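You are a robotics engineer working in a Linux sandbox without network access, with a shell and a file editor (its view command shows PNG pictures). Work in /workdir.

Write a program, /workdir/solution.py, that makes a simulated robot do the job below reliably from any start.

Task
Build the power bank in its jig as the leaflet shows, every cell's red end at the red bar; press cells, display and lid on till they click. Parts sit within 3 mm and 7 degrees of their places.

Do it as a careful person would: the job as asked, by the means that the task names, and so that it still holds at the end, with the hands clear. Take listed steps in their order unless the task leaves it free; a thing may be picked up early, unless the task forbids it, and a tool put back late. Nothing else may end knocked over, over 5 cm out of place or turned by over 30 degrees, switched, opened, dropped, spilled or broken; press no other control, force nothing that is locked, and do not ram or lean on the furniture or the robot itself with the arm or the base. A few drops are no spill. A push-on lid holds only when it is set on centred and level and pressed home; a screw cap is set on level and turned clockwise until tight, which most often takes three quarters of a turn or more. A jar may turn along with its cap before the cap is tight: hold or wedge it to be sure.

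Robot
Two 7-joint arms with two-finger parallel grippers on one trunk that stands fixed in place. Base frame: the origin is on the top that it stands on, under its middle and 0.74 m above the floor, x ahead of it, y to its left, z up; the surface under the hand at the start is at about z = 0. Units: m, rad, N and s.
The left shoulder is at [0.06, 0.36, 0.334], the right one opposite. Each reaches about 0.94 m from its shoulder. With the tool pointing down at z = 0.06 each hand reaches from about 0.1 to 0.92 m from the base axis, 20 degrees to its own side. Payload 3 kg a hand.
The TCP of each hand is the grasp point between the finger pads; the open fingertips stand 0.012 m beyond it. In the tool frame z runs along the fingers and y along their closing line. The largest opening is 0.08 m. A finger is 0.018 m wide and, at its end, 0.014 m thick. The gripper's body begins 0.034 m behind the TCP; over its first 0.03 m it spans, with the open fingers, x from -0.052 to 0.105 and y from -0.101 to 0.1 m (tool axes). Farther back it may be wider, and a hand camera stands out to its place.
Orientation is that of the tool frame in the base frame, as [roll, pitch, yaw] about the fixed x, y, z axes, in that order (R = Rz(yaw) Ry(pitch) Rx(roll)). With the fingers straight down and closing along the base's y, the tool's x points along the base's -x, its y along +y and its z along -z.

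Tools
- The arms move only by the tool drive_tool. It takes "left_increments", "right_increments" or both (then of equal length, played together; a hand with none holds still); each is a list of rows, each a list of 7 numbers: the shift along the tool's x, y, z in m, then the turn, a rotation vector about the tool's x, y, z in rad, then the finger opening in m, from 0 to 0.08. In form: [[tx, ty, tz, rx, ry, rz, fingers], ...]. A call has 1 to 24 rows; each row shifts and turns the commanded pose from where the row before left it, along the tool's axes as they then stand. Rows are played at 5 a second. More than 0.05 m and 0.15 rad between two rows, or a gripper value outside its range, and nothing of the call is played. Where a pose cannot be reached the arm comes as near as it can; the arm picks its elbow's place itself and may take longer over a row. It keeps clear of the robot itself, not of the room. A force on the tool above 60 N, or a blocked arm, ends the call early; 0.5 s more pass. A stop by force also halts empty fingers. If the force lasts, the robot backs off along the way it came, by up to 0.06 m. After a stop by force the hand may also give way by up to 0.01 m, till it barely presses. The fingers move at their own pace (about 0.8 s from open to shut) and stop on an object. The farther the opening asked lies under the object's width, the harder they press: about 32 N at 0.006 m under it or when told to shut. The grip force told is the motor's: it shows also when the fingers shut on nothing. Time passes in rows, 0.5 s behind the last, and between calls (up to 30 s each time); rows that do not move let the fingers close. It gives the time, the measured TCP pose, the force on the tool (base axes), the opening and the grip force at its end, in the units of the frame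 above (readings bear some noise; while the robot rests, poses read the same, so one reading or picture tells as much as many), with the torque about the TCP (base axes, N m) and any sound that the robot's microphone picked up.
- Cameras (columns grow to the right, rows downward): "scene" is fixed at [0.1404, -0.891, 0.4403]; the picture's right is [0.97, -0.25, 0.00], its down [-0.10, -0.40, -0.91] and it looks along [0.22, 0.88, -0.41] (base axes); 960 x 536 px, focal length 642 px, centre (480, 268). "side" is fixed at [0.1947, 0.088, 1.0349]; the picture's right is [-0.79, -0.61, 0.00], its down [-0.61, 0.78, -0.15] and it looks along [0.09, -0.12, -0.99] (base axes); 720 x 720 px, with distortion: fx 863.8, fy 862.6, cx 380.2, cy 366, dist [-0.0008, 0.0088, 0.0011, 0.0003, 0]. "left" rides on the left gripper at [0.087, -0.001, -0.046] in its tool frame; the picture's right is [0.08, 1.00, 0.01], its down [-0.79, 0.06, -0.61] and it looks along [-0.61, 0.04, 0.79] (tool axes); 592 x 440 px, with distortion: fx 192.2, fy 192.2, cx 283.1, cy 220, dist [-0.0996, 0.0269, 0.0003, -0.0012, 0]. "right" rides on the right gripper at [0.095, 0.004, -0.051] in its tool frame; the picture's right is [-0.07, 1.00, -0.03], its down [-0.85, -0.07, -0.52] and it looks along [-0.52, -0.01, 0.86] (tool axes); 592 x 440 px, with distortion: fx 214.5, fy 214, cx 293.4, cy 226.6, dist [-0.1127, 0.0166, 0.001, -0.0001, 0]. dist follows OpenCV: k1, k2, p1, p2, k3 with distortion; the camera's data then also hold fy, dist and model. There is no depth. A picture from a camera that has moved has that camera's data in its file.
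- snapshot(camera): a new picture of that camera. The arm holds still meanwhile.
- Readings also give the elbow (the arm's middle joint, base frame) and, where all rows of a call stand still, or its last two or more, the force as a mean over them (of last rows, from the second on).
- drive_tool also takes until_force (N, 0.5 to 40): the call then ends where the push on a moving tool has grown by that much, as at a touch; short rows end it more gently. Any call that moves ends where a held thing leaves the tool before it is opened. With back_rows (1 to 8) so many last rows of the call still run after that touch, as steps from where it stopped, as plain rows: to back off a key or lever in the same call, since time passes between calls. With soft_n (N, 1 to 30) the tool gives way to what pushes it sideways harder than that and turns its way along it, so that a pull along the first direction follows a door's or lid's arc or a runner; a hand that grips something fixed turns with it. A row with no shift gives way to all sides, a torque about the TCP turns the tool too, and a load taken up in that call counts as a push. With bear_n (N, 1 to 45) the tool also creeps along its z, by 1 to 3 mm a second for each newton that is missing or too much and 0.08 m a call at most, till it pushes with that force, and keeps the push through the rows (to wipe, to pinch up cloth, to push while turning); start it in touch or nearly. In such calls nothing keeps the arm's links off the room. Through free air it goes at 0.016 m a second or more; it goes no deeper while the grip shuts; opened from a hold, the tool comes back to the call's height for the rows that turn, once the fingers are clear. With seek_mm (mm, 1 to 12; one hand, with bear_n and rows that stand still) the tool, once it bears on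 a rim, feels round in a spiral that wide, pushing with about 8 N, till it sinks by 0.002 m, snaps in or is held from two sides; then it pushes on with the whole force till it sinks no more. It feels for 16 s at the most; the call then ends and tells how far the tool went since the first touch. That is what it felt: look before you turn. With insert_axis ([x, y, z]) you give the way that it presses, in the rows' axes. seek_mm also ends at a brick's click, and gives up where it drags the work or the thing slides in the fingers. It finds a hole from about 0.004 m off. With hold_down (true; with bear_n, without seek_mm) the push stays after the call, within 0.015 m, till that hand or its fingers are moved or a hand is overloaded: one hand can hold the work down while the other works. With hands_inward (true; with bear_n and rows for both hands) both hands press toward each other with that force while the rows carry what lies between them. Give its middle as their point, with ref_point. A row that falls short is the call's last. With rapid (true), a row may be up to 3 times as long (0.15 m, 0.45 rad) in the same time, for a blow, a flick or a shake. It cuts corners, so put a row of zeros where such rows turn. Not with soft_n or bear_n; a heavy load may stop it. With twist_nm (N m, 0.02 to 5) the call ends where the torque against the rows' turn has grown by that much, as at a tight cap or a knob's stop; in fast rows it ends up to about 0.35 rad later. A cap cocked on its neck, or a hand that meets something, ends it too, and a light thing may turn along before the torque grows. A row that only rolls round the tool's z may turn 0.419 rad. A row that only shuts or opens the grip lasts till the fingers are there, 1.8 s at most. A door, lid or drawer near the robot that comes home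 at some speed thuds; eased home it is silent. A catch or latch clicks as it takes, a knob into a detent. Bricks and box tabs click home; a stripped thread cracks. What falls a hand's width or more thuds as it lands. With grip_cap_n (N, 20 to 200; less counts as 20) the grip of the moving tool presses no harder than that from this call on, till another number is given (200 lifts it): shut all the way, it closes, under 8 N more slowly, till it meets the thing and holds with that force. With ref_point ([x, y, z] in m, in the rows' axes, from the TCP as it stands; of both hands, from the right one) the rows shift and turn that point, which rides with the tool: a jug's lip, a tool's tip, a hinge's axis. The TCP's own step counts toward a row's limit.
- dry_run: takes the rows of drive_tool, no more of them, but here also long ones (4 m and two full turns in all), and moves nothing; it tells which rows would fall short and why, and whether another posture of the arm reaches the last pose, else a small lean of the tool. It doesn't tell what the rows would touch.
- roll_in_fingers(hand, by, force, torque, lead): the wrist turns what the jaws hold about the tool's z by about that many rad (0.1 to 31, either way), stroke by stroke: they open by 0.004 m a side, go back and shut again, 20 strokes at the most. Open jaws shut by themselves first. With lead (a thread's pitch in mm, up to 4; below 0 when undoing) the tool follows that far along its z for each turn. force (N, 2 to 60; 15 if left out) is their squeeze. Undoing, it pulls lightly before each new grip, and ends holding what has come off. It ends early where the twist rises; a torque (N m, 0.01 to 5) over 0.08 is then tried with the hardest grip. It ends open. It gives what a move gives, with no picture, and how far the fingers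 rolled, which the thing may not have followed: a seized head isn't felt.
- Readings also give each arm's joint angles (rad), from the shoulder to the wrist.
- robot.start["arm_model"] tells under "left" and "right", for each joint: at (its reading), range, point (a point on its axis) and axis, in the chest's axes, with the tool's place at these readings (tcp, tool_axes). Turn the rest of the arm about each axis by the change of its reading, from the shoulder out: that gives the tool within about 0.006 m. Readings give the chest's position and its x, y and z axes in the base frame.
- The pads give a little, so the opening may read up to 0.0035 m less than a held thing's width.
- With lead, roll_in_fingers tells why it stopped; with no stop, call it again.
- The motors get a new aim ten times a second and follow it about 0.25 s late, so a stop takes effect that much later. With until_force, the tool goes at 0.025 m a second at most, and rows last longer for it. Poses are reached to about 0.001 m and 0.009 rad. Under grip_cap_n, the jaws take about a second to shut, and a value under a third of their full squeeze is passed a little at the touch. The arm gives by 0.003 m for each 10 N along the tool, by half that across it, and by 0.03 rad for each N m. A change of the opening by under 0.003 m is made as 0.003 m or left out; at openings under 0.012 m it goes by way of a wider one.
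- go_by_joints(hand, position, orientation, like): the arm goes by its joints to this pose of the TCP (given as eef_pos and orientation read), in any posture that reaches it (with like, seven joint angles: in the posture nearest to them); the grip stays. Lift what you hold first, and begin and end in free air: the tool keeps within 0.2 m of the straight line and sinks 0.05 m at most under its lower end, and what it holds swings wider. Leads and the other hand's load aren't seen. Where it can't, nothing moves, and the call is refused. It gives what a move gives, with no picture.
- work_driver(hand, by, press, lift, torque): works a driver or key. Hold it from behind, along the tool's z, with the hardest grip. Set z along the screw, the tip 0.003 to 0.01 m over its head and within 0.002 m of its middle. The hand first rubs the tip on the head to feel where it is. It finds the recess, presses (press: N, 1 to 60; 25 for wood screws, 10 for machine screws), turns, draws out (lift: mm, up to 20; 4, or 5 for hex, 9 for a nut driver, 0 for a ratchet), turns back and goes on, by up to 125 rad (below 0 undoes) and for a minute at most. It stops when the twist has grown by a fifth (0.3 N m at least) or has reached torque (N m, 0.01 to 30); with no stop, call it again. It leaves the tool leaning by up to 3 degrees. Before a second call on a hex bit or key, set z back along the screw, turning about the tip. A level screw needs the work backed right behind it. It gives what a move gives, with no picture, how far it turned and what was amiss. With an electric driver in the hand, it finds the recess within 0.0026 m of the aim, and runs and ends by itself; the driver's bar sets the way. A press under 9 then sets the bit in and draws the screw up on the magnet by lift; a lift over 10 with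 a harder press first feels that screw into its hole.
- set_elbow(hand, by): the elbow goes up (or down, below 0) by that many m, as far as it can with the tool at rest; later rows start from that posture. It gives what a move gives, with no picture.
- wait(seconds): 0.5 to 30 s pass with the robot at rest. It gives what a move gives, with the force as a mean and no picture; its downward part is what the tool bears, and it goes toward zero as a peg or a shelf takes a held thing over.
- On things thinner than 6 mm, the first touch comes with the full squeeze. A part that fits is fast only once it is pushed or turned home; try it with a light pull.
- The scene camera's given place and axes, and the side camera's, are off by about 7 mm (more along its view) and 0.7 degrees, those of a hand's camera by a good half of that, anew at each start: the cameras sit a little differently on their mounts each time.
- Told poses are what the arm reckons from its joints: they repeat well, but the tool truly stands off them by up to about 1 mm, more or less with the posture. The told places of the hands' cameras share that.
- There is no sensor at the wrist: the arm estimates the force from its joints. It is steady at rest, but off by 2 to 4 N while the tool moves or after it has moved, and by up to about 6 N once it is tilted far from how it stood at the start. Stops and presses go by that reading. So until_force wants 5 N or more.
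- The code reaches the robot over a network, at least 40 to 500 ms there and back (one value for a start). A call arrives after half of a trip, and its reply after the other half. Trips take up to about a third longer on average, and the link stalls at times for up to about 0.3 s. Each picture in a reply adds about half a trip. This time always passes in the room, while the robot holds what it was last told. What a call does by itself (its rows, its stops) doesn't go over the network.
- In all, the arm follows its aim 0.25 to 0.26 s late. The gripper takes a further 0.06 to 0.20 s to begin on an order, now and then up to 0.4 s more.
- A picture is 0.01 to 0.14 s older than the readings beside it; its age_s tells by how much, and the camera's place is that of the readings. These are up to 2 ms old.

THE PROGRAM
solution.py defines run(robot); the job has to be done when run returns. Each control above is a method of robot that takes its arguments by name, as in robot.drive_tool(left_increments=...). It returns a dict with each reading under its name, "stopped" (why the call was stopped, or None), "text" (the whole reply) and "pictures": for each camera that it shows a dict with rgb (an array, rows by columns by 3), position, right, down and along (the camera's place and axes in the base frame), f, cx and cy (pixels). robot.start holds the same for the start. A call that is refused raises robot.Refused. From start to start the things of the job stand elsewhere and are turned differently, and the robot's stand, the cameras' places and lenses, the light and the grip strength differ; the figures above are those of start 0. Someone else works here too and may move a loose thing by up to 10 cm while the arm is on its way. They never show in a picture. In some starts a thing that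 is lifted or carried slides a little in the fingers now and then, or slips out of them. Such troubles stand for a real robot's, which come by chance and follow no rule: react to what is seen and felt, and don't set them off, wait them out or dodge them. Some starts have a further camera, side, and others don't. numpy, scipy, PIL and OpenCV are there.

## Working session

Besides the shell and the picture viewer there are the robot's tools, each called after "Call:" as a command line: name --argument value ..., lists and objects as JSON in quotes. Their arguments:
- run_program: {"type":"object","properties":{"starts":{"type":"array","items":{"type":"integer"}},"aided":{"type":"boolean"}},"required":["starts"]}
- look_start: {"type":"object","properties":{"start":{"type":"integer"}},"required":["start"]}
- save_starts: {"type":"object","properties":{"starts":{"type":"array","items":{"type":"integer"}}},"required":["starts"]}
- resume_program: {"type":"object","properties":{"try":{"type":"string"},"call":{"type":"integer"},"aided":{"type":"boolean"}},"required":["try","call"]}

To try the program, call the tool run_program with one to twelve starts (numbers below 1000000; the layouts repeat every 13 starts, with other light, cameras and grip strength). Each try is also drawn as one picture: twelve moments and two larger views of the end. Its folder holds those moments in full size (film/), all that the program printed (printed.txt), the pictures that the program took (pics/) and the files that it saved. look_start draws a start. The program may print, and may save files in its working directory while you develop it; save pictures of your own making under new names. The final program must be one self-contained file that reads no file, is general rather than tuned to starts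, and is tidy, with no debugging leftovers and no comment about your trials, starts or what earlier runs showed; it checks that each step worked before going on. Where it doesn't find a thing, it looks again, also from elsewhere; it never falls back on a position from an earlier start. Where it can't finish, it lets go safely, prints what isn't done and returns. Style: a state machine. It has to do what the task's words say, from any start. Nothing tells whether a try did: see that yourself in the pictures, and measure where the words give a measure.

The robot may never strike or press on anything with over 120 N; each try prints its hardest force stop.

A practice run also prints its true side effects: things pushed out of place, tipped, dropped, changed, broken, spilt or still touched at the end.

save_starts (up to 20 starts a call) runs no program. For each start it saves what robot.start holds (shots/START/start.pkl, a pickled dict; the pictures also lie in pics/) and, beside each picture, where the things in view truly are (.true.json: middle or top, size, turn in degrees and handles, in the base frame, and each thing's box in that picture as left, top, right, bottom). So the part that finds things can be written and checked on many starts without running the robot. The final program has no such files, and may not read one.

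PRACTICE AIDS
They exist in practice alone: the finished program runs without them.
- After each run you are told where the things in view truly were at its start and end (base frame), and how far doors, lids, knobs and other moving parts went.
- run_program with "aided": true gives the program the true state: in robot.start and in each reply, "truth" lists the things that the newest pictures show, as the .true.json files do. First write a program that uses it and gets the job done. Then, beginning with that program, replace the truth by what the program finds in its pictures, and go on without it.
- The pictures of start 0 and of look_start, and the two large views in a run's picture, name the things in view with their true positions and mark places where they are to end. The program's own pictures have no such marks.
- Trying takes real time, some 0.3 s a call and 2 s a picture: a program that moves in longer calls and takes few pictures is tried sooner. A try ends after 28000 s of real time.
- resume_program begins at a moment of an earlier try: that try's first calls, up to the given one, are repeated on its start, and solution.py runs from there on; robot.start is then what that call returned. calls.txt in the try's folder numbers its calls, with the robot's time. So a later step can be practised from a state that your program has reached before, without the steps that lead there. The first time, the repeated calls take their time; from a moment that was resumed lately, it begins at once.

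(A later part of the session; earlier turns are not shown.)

```bash
cd /workdir && cat src/g_job.py
```

```text
# ------------------------------------------------------------------------------------------- the job

# Places of the camera for the left hand (x, y, yaw, pitch); those of the right hand mirror them.
OVERVIEW = [(370, 370, 0, 0.45), (370, 210, 0, 0.45), (370, 50, 0, 0.45), (220, 20, -0.9, 0.45),
            (200, 130, -0.6, 0.55), (300, 250, 0, 0.58), (300, 380, 0, 0.58)]
ORBIT = [(0.5, 0), (0.5, 0.5), (-0.5, 0.5), (-0.5, 0), (-1.5, 0), (-1.5, 0.5), (-2.5, 0.3), (-2.5, 0)]
CLOSE_UP = [(0, -50), (0, 50), (1, 40), (1, -30), (2, -50), (2, 50)]    # quarter turns, place along the jig
OVERVIEW_HEIGHT = 260
HEIGHTS = (70, 140, 230, 330)   # at which a hand may cross the bench
NEAR = np.array([0.1, 0.1, 0.1, 3])     # poses whose columns differ by less count as one
# Where a part is tried in its seat, one place after another.
PECKS = [(0, 0), (0, -0.7), (0, 0.7), (0.7, 0), (-0.7, 0), (0.7, -0.7), (-0.7, 0.7), (0.7, 0.7), (-0.7, -0.7),
         (0, -1.6), (0, 1.6), (1.6, 0), (-1.6, 0)]
STAND_OFF = 100     # from where a hand comes straight at a part that the other one holds
FIRMEST = 46    # N
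PATIENCE = 40   # fresh starts and setbacks that one step may take


def squared(hold, grip, scale):
    """A part's pose in tool axes once the pads have turned it square and pushed it to the middle."""
    across = hold[:3, :3] @ grip.across
    pivot = carry(hold, scale * np.array(grip.at) + 3 * grip.side)
    return pose(pivot * (1, 0, 1), turn_between(across, np.sign(across[1]) * Y)) @ pose(-pivot) @ hold


def nearest_same(kind, target, to):
    """Of the poses that leave a part as it is at the target, the one that is turned least from another."""
    if kind in ("cell", *ROUND):
        axis = 1 if kind == "cell" else 2
        return nudged(to, np.r_[target[:3, 3] - to[:3, 3], turn_between(to[:3, axis], target[:3, axis])])
    return min((target @ same for same in SAME.get(kind, SPINS[:1])), key=lambda T: np.linalg.norm(difference(T, to)[3:]))


class Job:
    """The state machine: each state is a method that returns the next one."""

    def __init__(self, robot):
        self.robot = robot
        self.arms = [Arm(robot, name) for name in ("right", "left")]
        self.bench = Bench(self.arms)
        self.steps = list(STEPS)
        self.part = self.move = self.hold = self.aside = self.lost = None
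        self.effort = self.pecks = self.presses = self.mishaps = 0
        self.felt_home = self.looked_under = False
        self.tried = []

    def run(self):
        state = self.start
        while state:
            try:
                state = state()
            except (Setback, self.robot.Refused, ValueError, IndexError) as trouble:
                print(f"Setback: {trouble}")
                self.effort += 1
                last = state in (self.give_up, self.finish)
                state = None if last else self.recover if self.effort < PATIENCE else self.give_up

    # Getting about

    def arc(self, start, goal, height, outward):
        """Stops from one pose to another at some height: straight up and across, or out along the fingers and round."""
        legs = []
        for end in (start, goal):
            away = -end[:3, 2] if outward and end[2, 2] < -0.3 else Z
            free = pose(away / away[2] * max(0, self.bench.level + HEIGHTS[0] - end[2, 3])) @ end
            ahead = np.clip(440 - backed(free, WRIST_BACK)[0, 3], 0, outward)
            legs.append([end, free, pose((ahead, 0, max(0, self.bench.level + height - free[2, 3]))) @ free])
        return legs[0][1:] + legs[1][::-1]

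    def room_for(self, arm):
        """A function that tells how clear of everything the hand and what it holds are at a pose."""
        points = hand_points(arm.opening)
        held = self.part if self.hold is not None and arm is self.arm else None
        if held:
            points = np.r_[points, carry(self.hold, skin(held.scale * held.shape.solids, 8))]
        hands = [hand_at(other.aim, other.gap) for other in self.arms if other is not arm]
        return lambda tool: self.bench.clearance(carry(tool, points), held, hands)

    def clear_arcs(self, arm, start, goal):
        """The lowest arc of each kind that is clear of everything, the least cramped first."""
        def cramp(outward):
            stops = self.arc(start, goal, HEIGHTS[0], outward)
            return round(arm.cramp(stops[:1] + arm.between(stops[0], stops[1:-1], 60, 0.5)) / 5)

        room = self.room_for(arm)
        for outward in sorted((0, 170, 70), key=cramp):
            for height in HEIGHTS:
                stops = self.arc(start, goal, height, outward)
                needed = min(8, room(stops[0]) - 1)
                if all(room(tool) > needed for tool in arm.between(stops[0], stops[1:-1], 30, 0.25)):
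                    yield stops
                    break

    def way(self, arm, goal, then=None):
        """Stops that take the hand to a pose from which it can go on to another; None if there are none."""
        for stops in self.clear_arcs(arm, arm.aim, goal):
            if any(arm.reaches(*stops, *onward) for onward in ([()] if then is None else self.clear_arcs(arm, goal, then))):
                return stops
        return None

    def go(self, goal, arm=None, **options):
        arm = arm or self.arm
        if not (stops := self.way(arm, goal)):
            self.unwind(arm)
        if not (stops := stops or self.way(arm, goal)):
            raise Setback(f"the {arm.name} hand has no clear way")
        arm.drive(*stops[:-1], *arm.between(stops[-2], [goal], 8)[-5:], stride=45 if self.hold is None else 30, **options)
        if np.linalg.norm(difference(arm.pose, goal) * (1, 1, 1, 100, 100, 100)) > 2.5:
            arm.aim = arm.pose
            arm.drive(goal, **options)

    def park(self, arm):
        place = tool_pose((370, 460 * arm.side, 380), -arm.side * np.pi / 2)
        if np.linalg.norm(difference(arm.aim, place)) > 5:
            if arm.twisted:
                self.unwind(arm)
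            self.go(place, arm)

    def unwind(self, arm):
        """Brings an arm back to its plain posture, by its joints, once the hand has risen clear."""
        room = self.room_for(arm)
        for _ in range(16):
            clear = all(room(arm.tool_at(joints)) > 8 for joints in arm.back_to_plain(0.05))
            if clear and arm.take_postures(arm.back_to_plain(0.2)[1:]):
                return
            arm.feel(pose(25 * unit((330, 200 * arm.side, 450) - arm.aim[:3, 3])) @ arm.aim, until_force=2 * TOUCH)

    def use(self, arm):
        self.park(self.arms[arm is self.arms[0]])
        self.arm = arm
        if arm.twisted:
            self.unwind(arm)

    def look_from(self, eye, yaw, pitch, target=None):
        """A picture from a place, or from as near to it as the hand gets with the target in sight."""
        arm = self.arm
        inward = unit((300 * X - eye) * (1, 1, 0))
        tools = [arm.eye_at(eye + higher * Z + aside * inward, yaw + turn, pitch)
                 for higher, aside, turn in itertools.product((0, 50, 120), (0, 40, 80, 140, 220), (0, 0.8, -0.8, 1.6, -1.6))]
        for tool in sorted(tools, key=lambda tool: target is not None and not arm.sees(tool, target)):
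            if arm.strain(tool) < 1 and not arm.cramped(tool) and self.bench.clearance(carry(tool, hand_points(WIDEST))) > 8:
                if stops := self.way(arm, tool):
                    arm.drive(*stops, rest=1)
                    return arm.look()
        raise Setback("no place to look from")

    def look_round(self, place, yaw):
        """Pictures of a place from both sides."""
        side = carry(pose(turn=yaw * Z), 70 * Y)
        eyes = [np.r_[place[:2], self.bench.level + 145] + way * side for way in (1, -1)]
        eyes.sort(key=lambda eye: np.linalg.norm(eye - self.arm.aim[:3, 3]))
        return [self.look_from(eye, yaw, 0.4, place) for eye in eyes]

    def look_over(self, place, radius, height, pitch):
        """Pictures of a place from four sides, by the nearer hand."""
        self.use(max(self.arms, key=lambda arm: arm.side * place[1] + 100 * (arm is self.arm)))
        return [self.look_from(place + (*aside, height), self.arm.easy_yaw(place), pitch, place) for aside in circle(radius)[::3]]

    # What the states share

    @property
    def step(self):
        return self.steps[0]

    @property
    def base(self):
        return next(thing for thing in self.bench.parts if thing.kind == self.step.base)

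    @property
    def seat(self):
        if self.aside is not None:
            return self.aside
        return self.base.pose @ pose(self.bench.scale * np.array(self.step.at))

    @property
    def seated_tool(self):
        """The tool's pose when the part that it holds is in its seat."""
        return nearest_same(self.part.kind, self.seat, self.move.place @ self.hold) @ inverse(self.hold)

    @property
    def yaw(self):
        return self.arm.coordinates(self.arm.aim)[6]

    def overview(self, arm):
        """Pictures of the arm's half of the bench, from other places at each new attempt."""
        self.use(arm)
        shift = np.r_[circle(30)[5 * self.effort % 12], -40] if self.bench.jig else 0
        return [self.look_from(np.array([x, y * arm.side, OVERVIEW_HEIGHT]) + shift, yaw * arm.side, pitch)
                for x, y, yaw, pitch in OVERVIEW]

    def refit_assembly(self, views):
        """The shell has some play in the jig and takes the other parts along; the board has some of its own."""
        for thing in self.bench.built:
            if thing.kind in ("shell", "board"):
                before = thing.pose
                fit(thing, views, stiffness((0.3, 0.3, 0.01), (1e-4, 1e-4, 0.005)), others=self.bench.parts, reaches=(2, 1.5, 1.5))
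                for other in self.bench.built[1:] if thing.kind == "shell" else ():
                    other.pose = thing.pose @ inverse(before) @ other.pose

    def sight(self, part, views, span):
        """Fits a resting part to fresh pictures. Tells whether they, and the newest above all, bear it out."""
        others, expected, rated = self.bench.parts, part.pose, []
        for reach, count in ((span, 5), (3.5 * span, 10)):
            part.pose = expected
            slide(part, views, lattice((reach, count), (reach, count), (span / 2, 1), (0, 0), (0, 0), (span / 80, 1)), others)
            if span > 1:
                fit(part, views, stiffness((3, 3, 3), (0.1, 0.1, 0.1)), others=others, reaches=(3, 2))
                slide_lengthwise(part, views, others)
            fit(part, views, stiffness((3, 3, 3), (0.1, 0.1, 0.1)), others=others, reaches=(3, 2, 1.5))
            part.pose = levelled(part)
            fit(part, views, stiffness((3, 3, 3), (1e-4, 1e-4, 0.1)), others=others, reaches=(1.5, 1.5))
            rated.append((min(agreement(part, views, others)[0], 2 * agreement(part, views[-1:], others)[0]), part.pose))
            if rated[0][0] > 0.65:
                break
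        share, part.pose = rated[-1] if rated[-1][0] > rated[0][0] + 0.1 else rated[0]
        part.pose = self.bench.rested(part)
        return share > 0.4

    def mind_ends(self, views):
        part = self.part
        if part.kind in ROUND and ends_mistaken(part, views):
            part.pose = part.turned(np.pi * X).pose
            part.shape = (SHAPES if part.upright else FALLEN_SHAPES)[part.kind]
            raise Setback(f"the {part.kind} is the other way up")

    def trace(self, lost, views, within):
        """Adds a lost part to the loose ones, if the pictures show it and a close look bears that out."""
        bench = self.bench
        for _ in range(3):
            found = bench.missing(lost.kind) and bench.find_stray(lost, views, within)
            if not found:
                return
            if sure := bench.find_stray(found, self.look_over(found.middle, 55, 105, 0.1), 25):
                return bench.loose.append(sure)
            bench.doubted += [found, found]

    def off_seat(self, part):
        """How far a part's corners are from their places, sideways and upward."""
        off = part.corners() - part.at(nearest_same(part.kind, self.seat, part.pose)).corners()
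        return np.linalg.norm(off[:, :2], axis=1).max(), off[:, 2].max()

    def in_seat(self, part):
        sideways, upward = self.off_seat(part)
        return sideways < 2.5 and upward < (9 if part.kind == "cell" else 3.5 if part.kind in PRESSES else 2.2)

    def moves(self, part):
        if part.fallen and self.aside is None:
            return rescues(self.bench, self.arms, part, self.seat)
        return moves(self.bench, self.arms, part, self.seat, LEANS if self.aside is None else ROUGH_LEANS)

    def choose_move(self, choices):
        """Picks the best of these ways to move the part that hasn't just gone wrong. Tells whether there is one."""
        for move in choices:
            if not any(move.arm is old.arm and np.allclose(move.pick / NEAR, old.pick / NEAR, atol=1) for old in self.tried):
                self.use(move.arm)
                if self.way(move.arm, move.pick, then=move.place):
                    self.move = move
                    self.tried.append(move)
                    return True
        return False

    def measure_hold(self):
        """Looks at the part in the fingers. A small one counts as slid only once it has touched too soon."""
        if not self.holding():
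            raise Setback(f"the {self.part.kind} isn't in the fingers")
        view = self.arm.look()
        steady, slid = (self.part.at(view.tool @ self.hold) for _ in range(2))
        axes, lever = view.tool[:3, :3], slid.pose[:3, 3] - carry(view.tool, (TIP - 3) * Z)
        fit(steady, [view], stiffness((0.4, 0.3, 0.01), (1e-4, 1e-4, 0.01), axes), reaches=(1.5, 1.5))
        slide(slid, [view], np.array([np.r_[np.cross(turn * axes[:, 1], lever) - (down + 2) * Z, turn * axes[:, 1]]
                                      for down, turn in lattice((6, 12), (min(0.2, 10 / slid.radius), 8))]))
        fit(slid, [view], stiffness((0.4, 0.3, 1), (1e-4, 0.03, 0.01), axes), reaches=(2, 1.5, 1.5))
        plain = agreement(slid, [view])[0] > max(agreement(steady, [view])[0] + 0.2, 0.45)
        self.part.pose = (slid if plain and (self.pecks or slid.radius > 90) else steady).pose
        self.hold = inverse(view.tool) @ self.part.pose

    def holding(self):
        return self.hold is not None and self.arm.grips(self.width)

    @property
    def width(self):
        return self.part.scale * self.move.grip.width

    @property
    def bite(self):
        """How far the part reaches in between the fingers."""
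        grip, shape = self.move.grip, self.part.shape
        return self.part.scale * ((np.where(CORNERS, shape.high, shape.low) - grip.at) @ grip.side).max()

    def let_go(self, by=LET_GO):
        arm = self.arm
        self.part.pose, self.hold = arm.pose @ self.hold, None
        arm.drive(opening=max(self.width, arm.gap) + 2 * by, rest=2)
< truncated lines 297-337 >
...turn True
        self.aside, self.move = None, move
        return False

    def lose(self, why="isn't where it was"):
        """Strikes off the part in hand, so that it is looked for afresh."""
        self.bench.loose = [thing for thing in self.bench.loose if thing is not self.part]
        self.lost = self.part
        return Setback(f"the {self.part.kind} {why}")

    # The states

    def start(self):
        for arm in self.arms:
            x, y, z = arm.aim[:3, 3]
            arm.drive(raised(arm.aim, max(0, 330 - z)), tool_pose((410, y, 340)), opening=WIDEST)
        return self.survey

    def survey(self):
        bench, views, rigs = self.bench, [], [arm.rig for arm in self.arms]
        for arm in self.arms:
            views += self.overview(arm)
            for yaw, pitch in ORBIT:
                arm.drive(arm.eye_at(310 * X, yaw * arm.side, pitch, 240), rest=1)
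                views.append(arm.look())
            balance_colours(arm.rig, views)
        calibrate_by_landmarks(views, rigs)
        bench.plan = Plan(views, bench.level + 10)
        bench.find_fixtures(bench.plan)
        bench.loose = []
        bench.find_jig(bench.plan)
        if not bench.jig:
            raise Setback("the jig isn't in sight")
        calibrate_by_edges([bench.jig], views, rigs)
        bench.measure()
        bench.find_parts(bench.plan)
        for arm in self.arms[::-1]:
            self.use(arm)
            for quarters, along in CLOSE_UP:
                tool = tool_pose(bench.jig.place((along, 0, 62)), heading(bench.jig.pose[:3, 1]) - arm.side * quarters * np.pi / 2)
                views.append(self.look_from(carry(tool, arm.rig.camera[:3, 3]), arm.coordinates(tool)[6], 0))
        calibrate_by_edges([thing for thing in bench.parts if thing.kind in ("jig", "shell", "lid", "board")], views, rigs)
        bench.measure()
        for thing in bench.parts:
            thing.pose = levelled(thing)
        return self.next_step

    def next_step(self):
        bench, self.aside, self.felt_home = self.bench, None, False
        self.effort += 1
        if not self.steps or self.effort > PATIENCE:
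            return self.give_up if self.steps else self.finish
        wanted = [thing for thing in bench.loose if thing.kind == self.step.kind]
        if self.lost or not wanted:
            return self.search if self.lost else self.search_widely
        for self.part in filter(self.in_seat, wanted):
            if self.presses < 2:
                return self.check
        for self.part in bench.in_the_way(wanted[0].at(self.seat)):
            if self.part not in wanted:
                return self.make_room
            wanted = [self.part]
        for self.part in sorted(wanted, key=lambda thing: next((move.cost for move in self.moves(thing)), 99)):
            if self.choose_move(self.moves(self.part)):
                return self.approach
        return self.make_room

    def make_room(self):
        """Lays a part that is in the way or hard to grip on a free place; else a thing that crowds it; else drags it out."""
        bench, wanted, seat = self.bench, self.part, self.seat

        def suits(thing):
            tools = [(move.arm, thing.pose @ inverse(self.part.pose) @ move.pick) for move in picks]
            reached = any(arm.strain(tool) < 0.7 and bench.clearance(carry(tool, HAND_SKIN)) > 1 for arm, tool in tools)
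            onward = rescues(bench, self.arms, thing, seat) if thing.fallen else moves(bench, self.arms, thing, seat, LEANS[:3])
            return reached and (thing.kind != self.step.kind or thing.leans or any(onward))

        gaps = {thing: thing.distances(wanted.corners()).min() for thing in bench.loose if thing.kind in STABLE or thing.fallen}
        for self.part in sorted(gaps, key=lambda thing: (thing is not wanted, gaps[thing])):
            picks = gaps[self.part] < 35 and list(itertools.islice(moves(bench, self.arms, self.part, None, ROUGH_LEANS), 10))
            for self.aside in itertools.islice(bench.free_places(self.part, suits), 6 if picks else 0):
                if self.choose_move(self.moves(self.part)):
                    return self.approach
        self.part, self.aside = wanted, None
        if wanted in gaps and self.choose_move(drags(bench, self.arms, wanted)):
            return self.approach
        self.tried, self.presses = [], 0
        raise self.lose("lies where no hand gets at it")

    def search(self):
        """Looks for a lost part round the place where it was last seen."""
        bench, lost, self.lost = self.bench, self.lost, None
        views = self.look_over(np.r_[lost.middle[:2], bench.level], 75, 200, 0.4)
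        bench.forget_moved(views)
        self.trace(lost, views, 190)
        bench.find_parts(Plan(views, bench.level + 10))
        return self.search_widely if bench.missing(self.step.kind) else self.next_step

    def search_widely(self):
        """Looks for a missing part all over the bench. One that hasn't been seen at all may lie under the lid."""
        bench, kind = self.bench, self.step.kind
        bench.plan = Plan([view for arm in self.arms for view in self.overview(arm)], bench.level + 10)
        bench.loose = [thing for thing in bench.loose if agreement(thing, bench.plan.views, bench.parts)[0] > 0.25]
        bench.find_parts(bench.plan)
        lid = next((thing for thing in bench.loose if thing.kind == "lid" and not self.looked_under), None)
        seen = self.part is not None and self.part.kind == kind
        if seen or not lid:
            self.trace(self.part if seen else Thing(kind, raised(self.seat, 50), bench.scale), bench.plan.views, np.inf)
        if any(thing.kind == kind for thing in bench.loose):
            return self.next_step
        if lid:
            self.part, self.lost, self.looked_under = lid, Thing(kind, lid.pose, bench.scale), True
            return self.make_room
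        bench.doubted, self.looked_under = [], False
        raise Setback(f"no {kind} is in sight")

    def approach(self):
        arm, part, planned = self.arm, self.part, self.part.pose

        def confirmed_pick(span):
            expected = part.at(part.pose)
            if not self.sight(part, views, span):
                self.bench.doubted.append(expected)
                raise self.lose()
            return nearest_same(part.kind, part.pose, planned) @ inverse(planned) @ self.move.pick

        views = self.look_round(part.middle, arm.coordinates(self.move.pick)[6])
        back = self.bite + 4
        self.go(backed(confirmed_pick(4), back + 3), opening=opening_for(self.move.grip, part.scale), rest=2)
        if not self.width:
            return self.drag
        views.append(arm.look())
        self.move = self.move._replace(pick=confirmed_pick(1))
        self.mind_ends(views)
        arm.home_in(backed(self.move.pick, back), [TIP * Z], 0.8)
        return self.grasp

    def drag(self):
        arm, move = self.arm, self.move
        arm.feel(backed(arm.aim, -10), stride=1.5, until_force=TOUCH)
        pressed = raised(arm.aim, -2)
        arm.feel(pressed, pose(difference(move.place, pressed)[:3] * (1, 1, 0)) @ pressed, stride=3, until_force=4 * TOUCH)
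        arm.drive(raised(arm.aim, 20), stride=5)
        self.lose()
        return self.next_step

    def grasp(self):
        arm, part, move = self.arm, self.part, self.move
        arm.feel(backed(move.pick, min(0, self.bite - 2)), stride=min(3, self.bite + 0.5), until_force=TOUCH + 2)
        if np.linalg.norm(difference(arm.pose, move.pick)[:3]) > 2:
            raise self.lose("has something beside it that the fingers met")
        arm.drive(opening=0, rest=2)
        tool = arm.look().tool
        self.hold = squared(nearest_same(part.kind, inverse(tool) @ part.pose, move.hold), move.grip, part.scale)
        if not self.holding():
            raise Setback(f"the fingers didn't close on the {part.kind}")
        self.pecks = self.presses = self.mishaps = 0
        arm.drive(raised(arm.aim, 16), stride=4)
        return self.bring

    def bring(self):
        if self.part.fallen and self.aside is None:
            return self.hand_over
        self.go(raised(self.seated_tool, self.step.entry + 15 if self.aside is None else 20), rest=1)
        self.measure_hold()
        return self.insert if self.aside is None else self.lay_aside

    def hand_over(self):
        """A part that had fallen over is held out to the other hand, which takes it by its top."""
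        giver, part = self.arm, self.part
        taker = leaver = self.arms[giver is self.arms[0]]
        self.go(self.move.place, rest=2)
        self.measure_hold()
        try:
            for move in takeovers(self.bench, taker, part, self.seat, self.move._replace(place=giver.pose)):
                if (stops := self.way(taker, backed(move.pick, STAND_OFF))) and taker.reaches(*stops, move.pick):
                    self.hold = self.take_over(move, hand_at(giver.pose, giver.gap))
                    self.arm, self.move, part.shape, leaver = taker, move, SHAPES[part.kind], giver
                    return self.bring
            raise Setback(f"the other hand doesn't get at the {part.kind}")
        finally:
            leaver.feel(opening=leaver.gap + 3 * LET_GO, rest=2)
            leaver.feel(backed(leaver.aim, 10), backed(leaver.aim, STAND_OFF), stride=15)
            self.park(leaver)

    def lay_aside(self):
        """Sets the part down. The fingers open wider round a tiny one, which may cling to a pad."""
        self.arm.drive(raised(self.seated_tool, 6), stride=5)
        self.arm.feel(raised(self.seated_tool, -3), stride=1, until_force=TOUCH)
        self.let_go(LET_GO if self.part.radius > 20 else 4 * LET_GO)
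        if self.part.fallen:
            self.lose()
        return self.next_step

    def insert(self):
        """Lowers the part till it touches. If that is too soon, it is lifted and tried a little to one side."""
        arm, part, step = self.arm, self.part, self.step
        tool = pose(self.seat[:3, :2] @ PECKS[self.pecks % len(PECKS)]) @ raised(self.seated_tool, self.move.drop)
        depth = max(step.entry * part.scale - self.move.drop, 0) + 1.5
        over = raised(tool, depth)
        arm.home_in(over, part.at(self.hold).corners(), 0.4)
        for force in (TOUCH, 2 * TOUCH):
            arm.feel(raised(arm.aim, tool[2, 3] - force / TOUCH - arm.aim[2, 3]), stride=1.5, rest=1, until_force=force)
            left = arm.pose[2, 3] - tool[2, 3]
            if left < step.slack or left < 0.55 * depth and (self.pecks > 8 or self.clicked):
                self.let_go()
                part.pose, self.felt_home = nearest_same(part.kind, self.seat, part.pose), left < 2.5
                return self.press if part.kind in PRESSES else self.check
            if left > 0.55 * depth:
                break
        arm.drive(raised(arm.aim, over[2, 3] - arm.aim[2, 3]), stride=3)
        self.pecks += 1
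        if self.pecks % 5 == 0:
            raise Setback(f"the {part.kind} doesn't go in")
        return self.bring

    def press(self):
        """Presses the part till it clicks, if it rests no higher than one that is set on well."""
        arm, part = self.arm, self.part
        self.presses += 1
        for at, gap in PRESSES[part.kind]:
            tool = min((tool_pose(carry(self.seat, part.scale * np.array(at)) + TIP * Z, heading(way * self.seat[:3, 0]))
                        for way in (1, -1)), key=lambda tool: abs(arm.coordinates(tool)[6] - self.yaw) + 9 * (arm.strain(tool) > 1))
            arm.drive(opening=gap, rest=1)
            self.go(raised(tool, 14))
            touched = arm.feel(raised(tool, -5), stride=2, until_force=TOUCH)
            if touched and self.in_seat(part.at(raised(self.seat, arm.pose[2, 3] - tool[2, 3] - 1))):
                self.bear_down()
            left = arm.pose[2, 3] - tool[2, 3]
            arm.drive(raised(tool, max(left, 9)), raised(tool, 25), stride=7)
            self.felt_home = -2.5 < left < 2.8 and (self.clicked or self.presses > 1 and left < 0.5)
            if self.felt_home and left < 1.3:
                break
        return self.check

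    def check(self):
        """Sees whether the part sits in its place. One that was felt to go home needs less proof."""
        part, bench = self.part, self.bench
        self.use(self.arm)
        views = self.look_round((self.seat[:3, 3] + bench.jig.middle) / 2, self.yaw)
        self.refit_assembly(views)
        part.pose = seat = nearest_same(part.kind, self.seat, part.pose)
        fit(part, views, stiffness((0.5, 0.5, 0.3), (0.01, 0.01, 0.01)), others=bench.parts, reaches=(2, 1.5, 1.5))
        sunk = part.kind in ("cell", "port plate")
        if agreement(part, views, bench.parts)[0] < (0.55 if not self.felt_home else 0.15 if sunk else SURE):
            part.pose = raised(seat, 3)
            if not self.sight(part, views, 6):
                raise self.lose()
        if not self.in_seat(part):
            raise self.lose("sits askew")
        if self.effort > 1:
            self.mind_ends(views)
        if part.kind in PRESSES and not self.felt_home:
            return self.press if self.presses < 2 else self.next_step
        has_play = part.kind in ("shell", "board")
        part.pose = pose((*part.pose[:2, 3], seat[2, 3]), heading(part.pose[:3, 0]) * Z) if has_play else seat
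        bench.loose.remove(part)
        bench.built.append(part)
        self.steps.pop(0)
        self.effort, self.presses, self.tried = 0, 0, []
        for arm in self.arms:
            arm.clicked = False
        return self.next_step

    def recover(self):
        """Gets clear after a setback and finds the state to go on from."""
        arm = self.arm
        if self.hold is not None and not self.holding():
            self.let_go()
            if self.aside is None and self.off_seat(self.part)[0] < 8:
                return self.check
            self.lose()
        arm.feel(raised(arm.aim, 20), stride=5)
        if not self.way(arm, arm.tool_at(PLAIN_POSTURE)):
            self.unwind(arm)
        self.use(arm)
        if self.hold is None:
            return self.next_step if self.bench.loose or self.bench.built else self.survey
        if self.aside is None and self.pecks:
            self.refit_assembly(self.look_round(self.bench.jig.middle, self.yaw))
        self.mishaps += 1
        if self.mishaps % 3 == 0 and (self.part.kind in STABLE or self.part.fallen):
            self.choose_aside()
        return self.bring

    def give_up(self):
        print("Not done:", ", ".join(step.kind for step in self.steps))
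        if self.holding():
            if self.choose_aside():
                self.go(raised(self.seated_tool, 20))
            self.arm.feel(raised(self.arm.aim, self.bench.level + TIP - self.arm.aim[2, 3]), stride=1.5, until_force=TOUCH)
            self.let_go()
        return self.finish

    def finish(self):
        self.park(self.arm)


def run(robot):
    Job(robot).run()
```

```bash
cd /workdir && cat dev/L.sh dev/F.sh; ls runs/029_start99; grep -n "" runs/029_start99/log.txt | sed -n 1,40p | cut -c1-220
```

```text
#!/bin/bash
# L.sh run 'from-regex' nlines
sed -n "/$2/,\$p" /workdir/runs/$1/log.txt | grep -v " dry " | sed -e 's/; the commanded pose is now the measured one//' -e 's/  */ /g' -e 's/\[ /[/g' | cut -c1-${4:-150} | head -${3:-40}
#!/bin/bash
sed -e 's/; the commanded pose is now the measured one//' -e 's/(1 is at the shoulder)//' -e 's/hand would fall short//' -e 's/another posture of the arm reaches the last pose/OTHER/' -e 's/  */ /g' -e 's/\[ /[/g' | cut -c1-${1:-170}
calls.txt
film
film.png
log.txt
pics
printed.txt
rigs.pkl
solution.py
state1068.pkl
state1137.pkl
state1219.pkl
state126.pkl
state1281.pkl
state1351.pkl
state1525.pkl
state1549.pkl
state1568.pkl
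state1674.pkl
state171.pkl
state1741.pkl
state1760.pkl
state1784.pkl
state1797.pkl
state1901.pkl
state1975.pkl
state219.pkl
state248.pkl
state278.pkl
state310.pkl
state347.pkl
state368.pkl
state392.pkl
state432.pkl
state469.pkl
state516.pkl
state557.pkl
state610.pkl
state646.pkl
state709.pkl
state791.pkl
state853.pkl
state927.pkl
state996.pkl
views.pkl
1:    [44] unwind from [ 0.51 -0.94 -0.57  2.6  -0.47  1.4  -1.19]
2:  scale 1.0613 level -4.38 missing ['display'] [('leaflet', array([547.,  19.])), ('neighbours', array([ 500., -589.]))] [322.94 -69.84   4.11   0.    -0.   -94.93]
3:== step 0 shell call 126 t 298 cpu 47 mb 287
4:    [127] unwind from [-1.23 -0.23  2.11  2.82  0.64  0.3  -2.61]
5:    sight [145, 148] [ 0.29 -0.   -0.14 -0.    0.    0.01] [0.99 0.99] foot 0.23
6:    sight [145, 148, 151] [-0.07 -0.02  0.13  0.   -0.   -0.01] [0.98 0.99 0.99] foot 0.36
7:    home 2 [ 0.02  0.03 -0.39 -2.06  1.02 -2.07]
8:  approach right grip 25 at -13 cost 0.5 drop 0.0 [457. -61.  15.] [ 0. -0.  0.] [-0.   -0.   -0.09]
9:    [154] feel [ 0.41  0.12 -0.51] z 14.37 F [-0.9  1.  -0.2] gap 30.00
10:  grasp gap-width -1.14 hold [ -0.4  -13.8  -18.53   0.01   0.   -90.  ]
11:  bring hold change [-0.05  0.05 -0.   -0.   -0.   -0.  ]
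12:    home 2 [-0.08 -0.09 -0.62  0.84  0.55  0.12]
13:    [163] feel [-0.08  0.01  0.1 ] z 22.74 F [0.5 1.4 0.1] gap 25.50
14:    verdict True [0.38 0.45] felt True share 0.94
15:== step 1 red bar call 171 t 328 cpu 48 mb 287
16:    sight [177, 180] [-0.76  0.02 -1.48  0.    0.   -0.08] [0.94 0.89] foot 3.52
17:    sight [177, 180, 183] [ 0.04  0.05  0.09 -0.   -0.   -0.04] [0.96 0.91 0.93] foot 3.60
18:    home 2 [ 0.18 -0.04  0.53 -0.97 -3.91  0.85]
19:  approach left grip 2 at -36 cost 11.9 drop 0.0 [524. 162.  23.] [-0.04 -0.42 -1.66] [ 0.   -0.   -1.66]
20:    [186] feel [-0.53 -0.32  0.32] z 23.71 F [-0.7 -1.6  0.8] gap 14.50
21:  grasp gap-width -1.14 hold [ 37.72  -0.   -25.95  -0.    -0.04   0.  ]
22:  bring hold change [-0.19 -0.03 -0.   -0.    0.    0.07]
23:    home 4 [ 0.22  0.05  0.55 -0.1   3.94 -1.38]
24:    [197] feel [ 0.15 -0.22 -0.65] z 31.55 F [ 0.5 -0.4  2.7] gap 1.30
25:    [200] unwind from [-1.37 -0.51  2.31  2.42  0.69  0.5  -1.21]
26:    base [216, 219] [-0.23  0.25 -0.14] 0.96
27:    verdict True [0.93 0.41] felt True share 0.71
28:== step 2 black bar call 219 t 368 cpu 50 mb 287
29:    sight [223, 226] [-1.06  7.21 -0.38  0.   -0.   -0.24] [0.93 0.95] foot 3.89
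30:    sight [223, 226, 229] [ 0.06 -0.13  0.11 -0.   -0.    0.03] [0.93 0.95 0.96] foot 4.00
31:    home 1 [-0.36  0.68 -0.05  0.44  1.    3.59]
32:  approach left grip 2 at 0 cost 0.3 drop 0.0 [490. 127.  25.] [-0.   -0.   -1.66] [ 0.   -0.   -1.66]
33:    [231] feel [-0.15 -0.22  0.05] z 24.61 F [ 0.9 -0.2  2.2] gap 14.50
34:  grasp gap-width -1.14 hold [  0.03  -0.   -24.79  -0.    -0.03   0.  ]
35:  bring hold change [-0.44  0.07 -0.    0.    0.    0.04]
36:    home 2 [ 0.1  -0.19 -0.44  1.46 -1.23 -0.91]
37:    [240] feel [ 0.5  -0.   -0.25] z 30.77 F [0.  0.5 4. ] gap 1.30
38:    base [245, 248] [-0.17  0.39 -0.08] 0.97
39:    verdict True [ 0.45 -0.37] felt True share 0.91
40:== step 3 board call 248 t 393 cpu 51 mb 287
```

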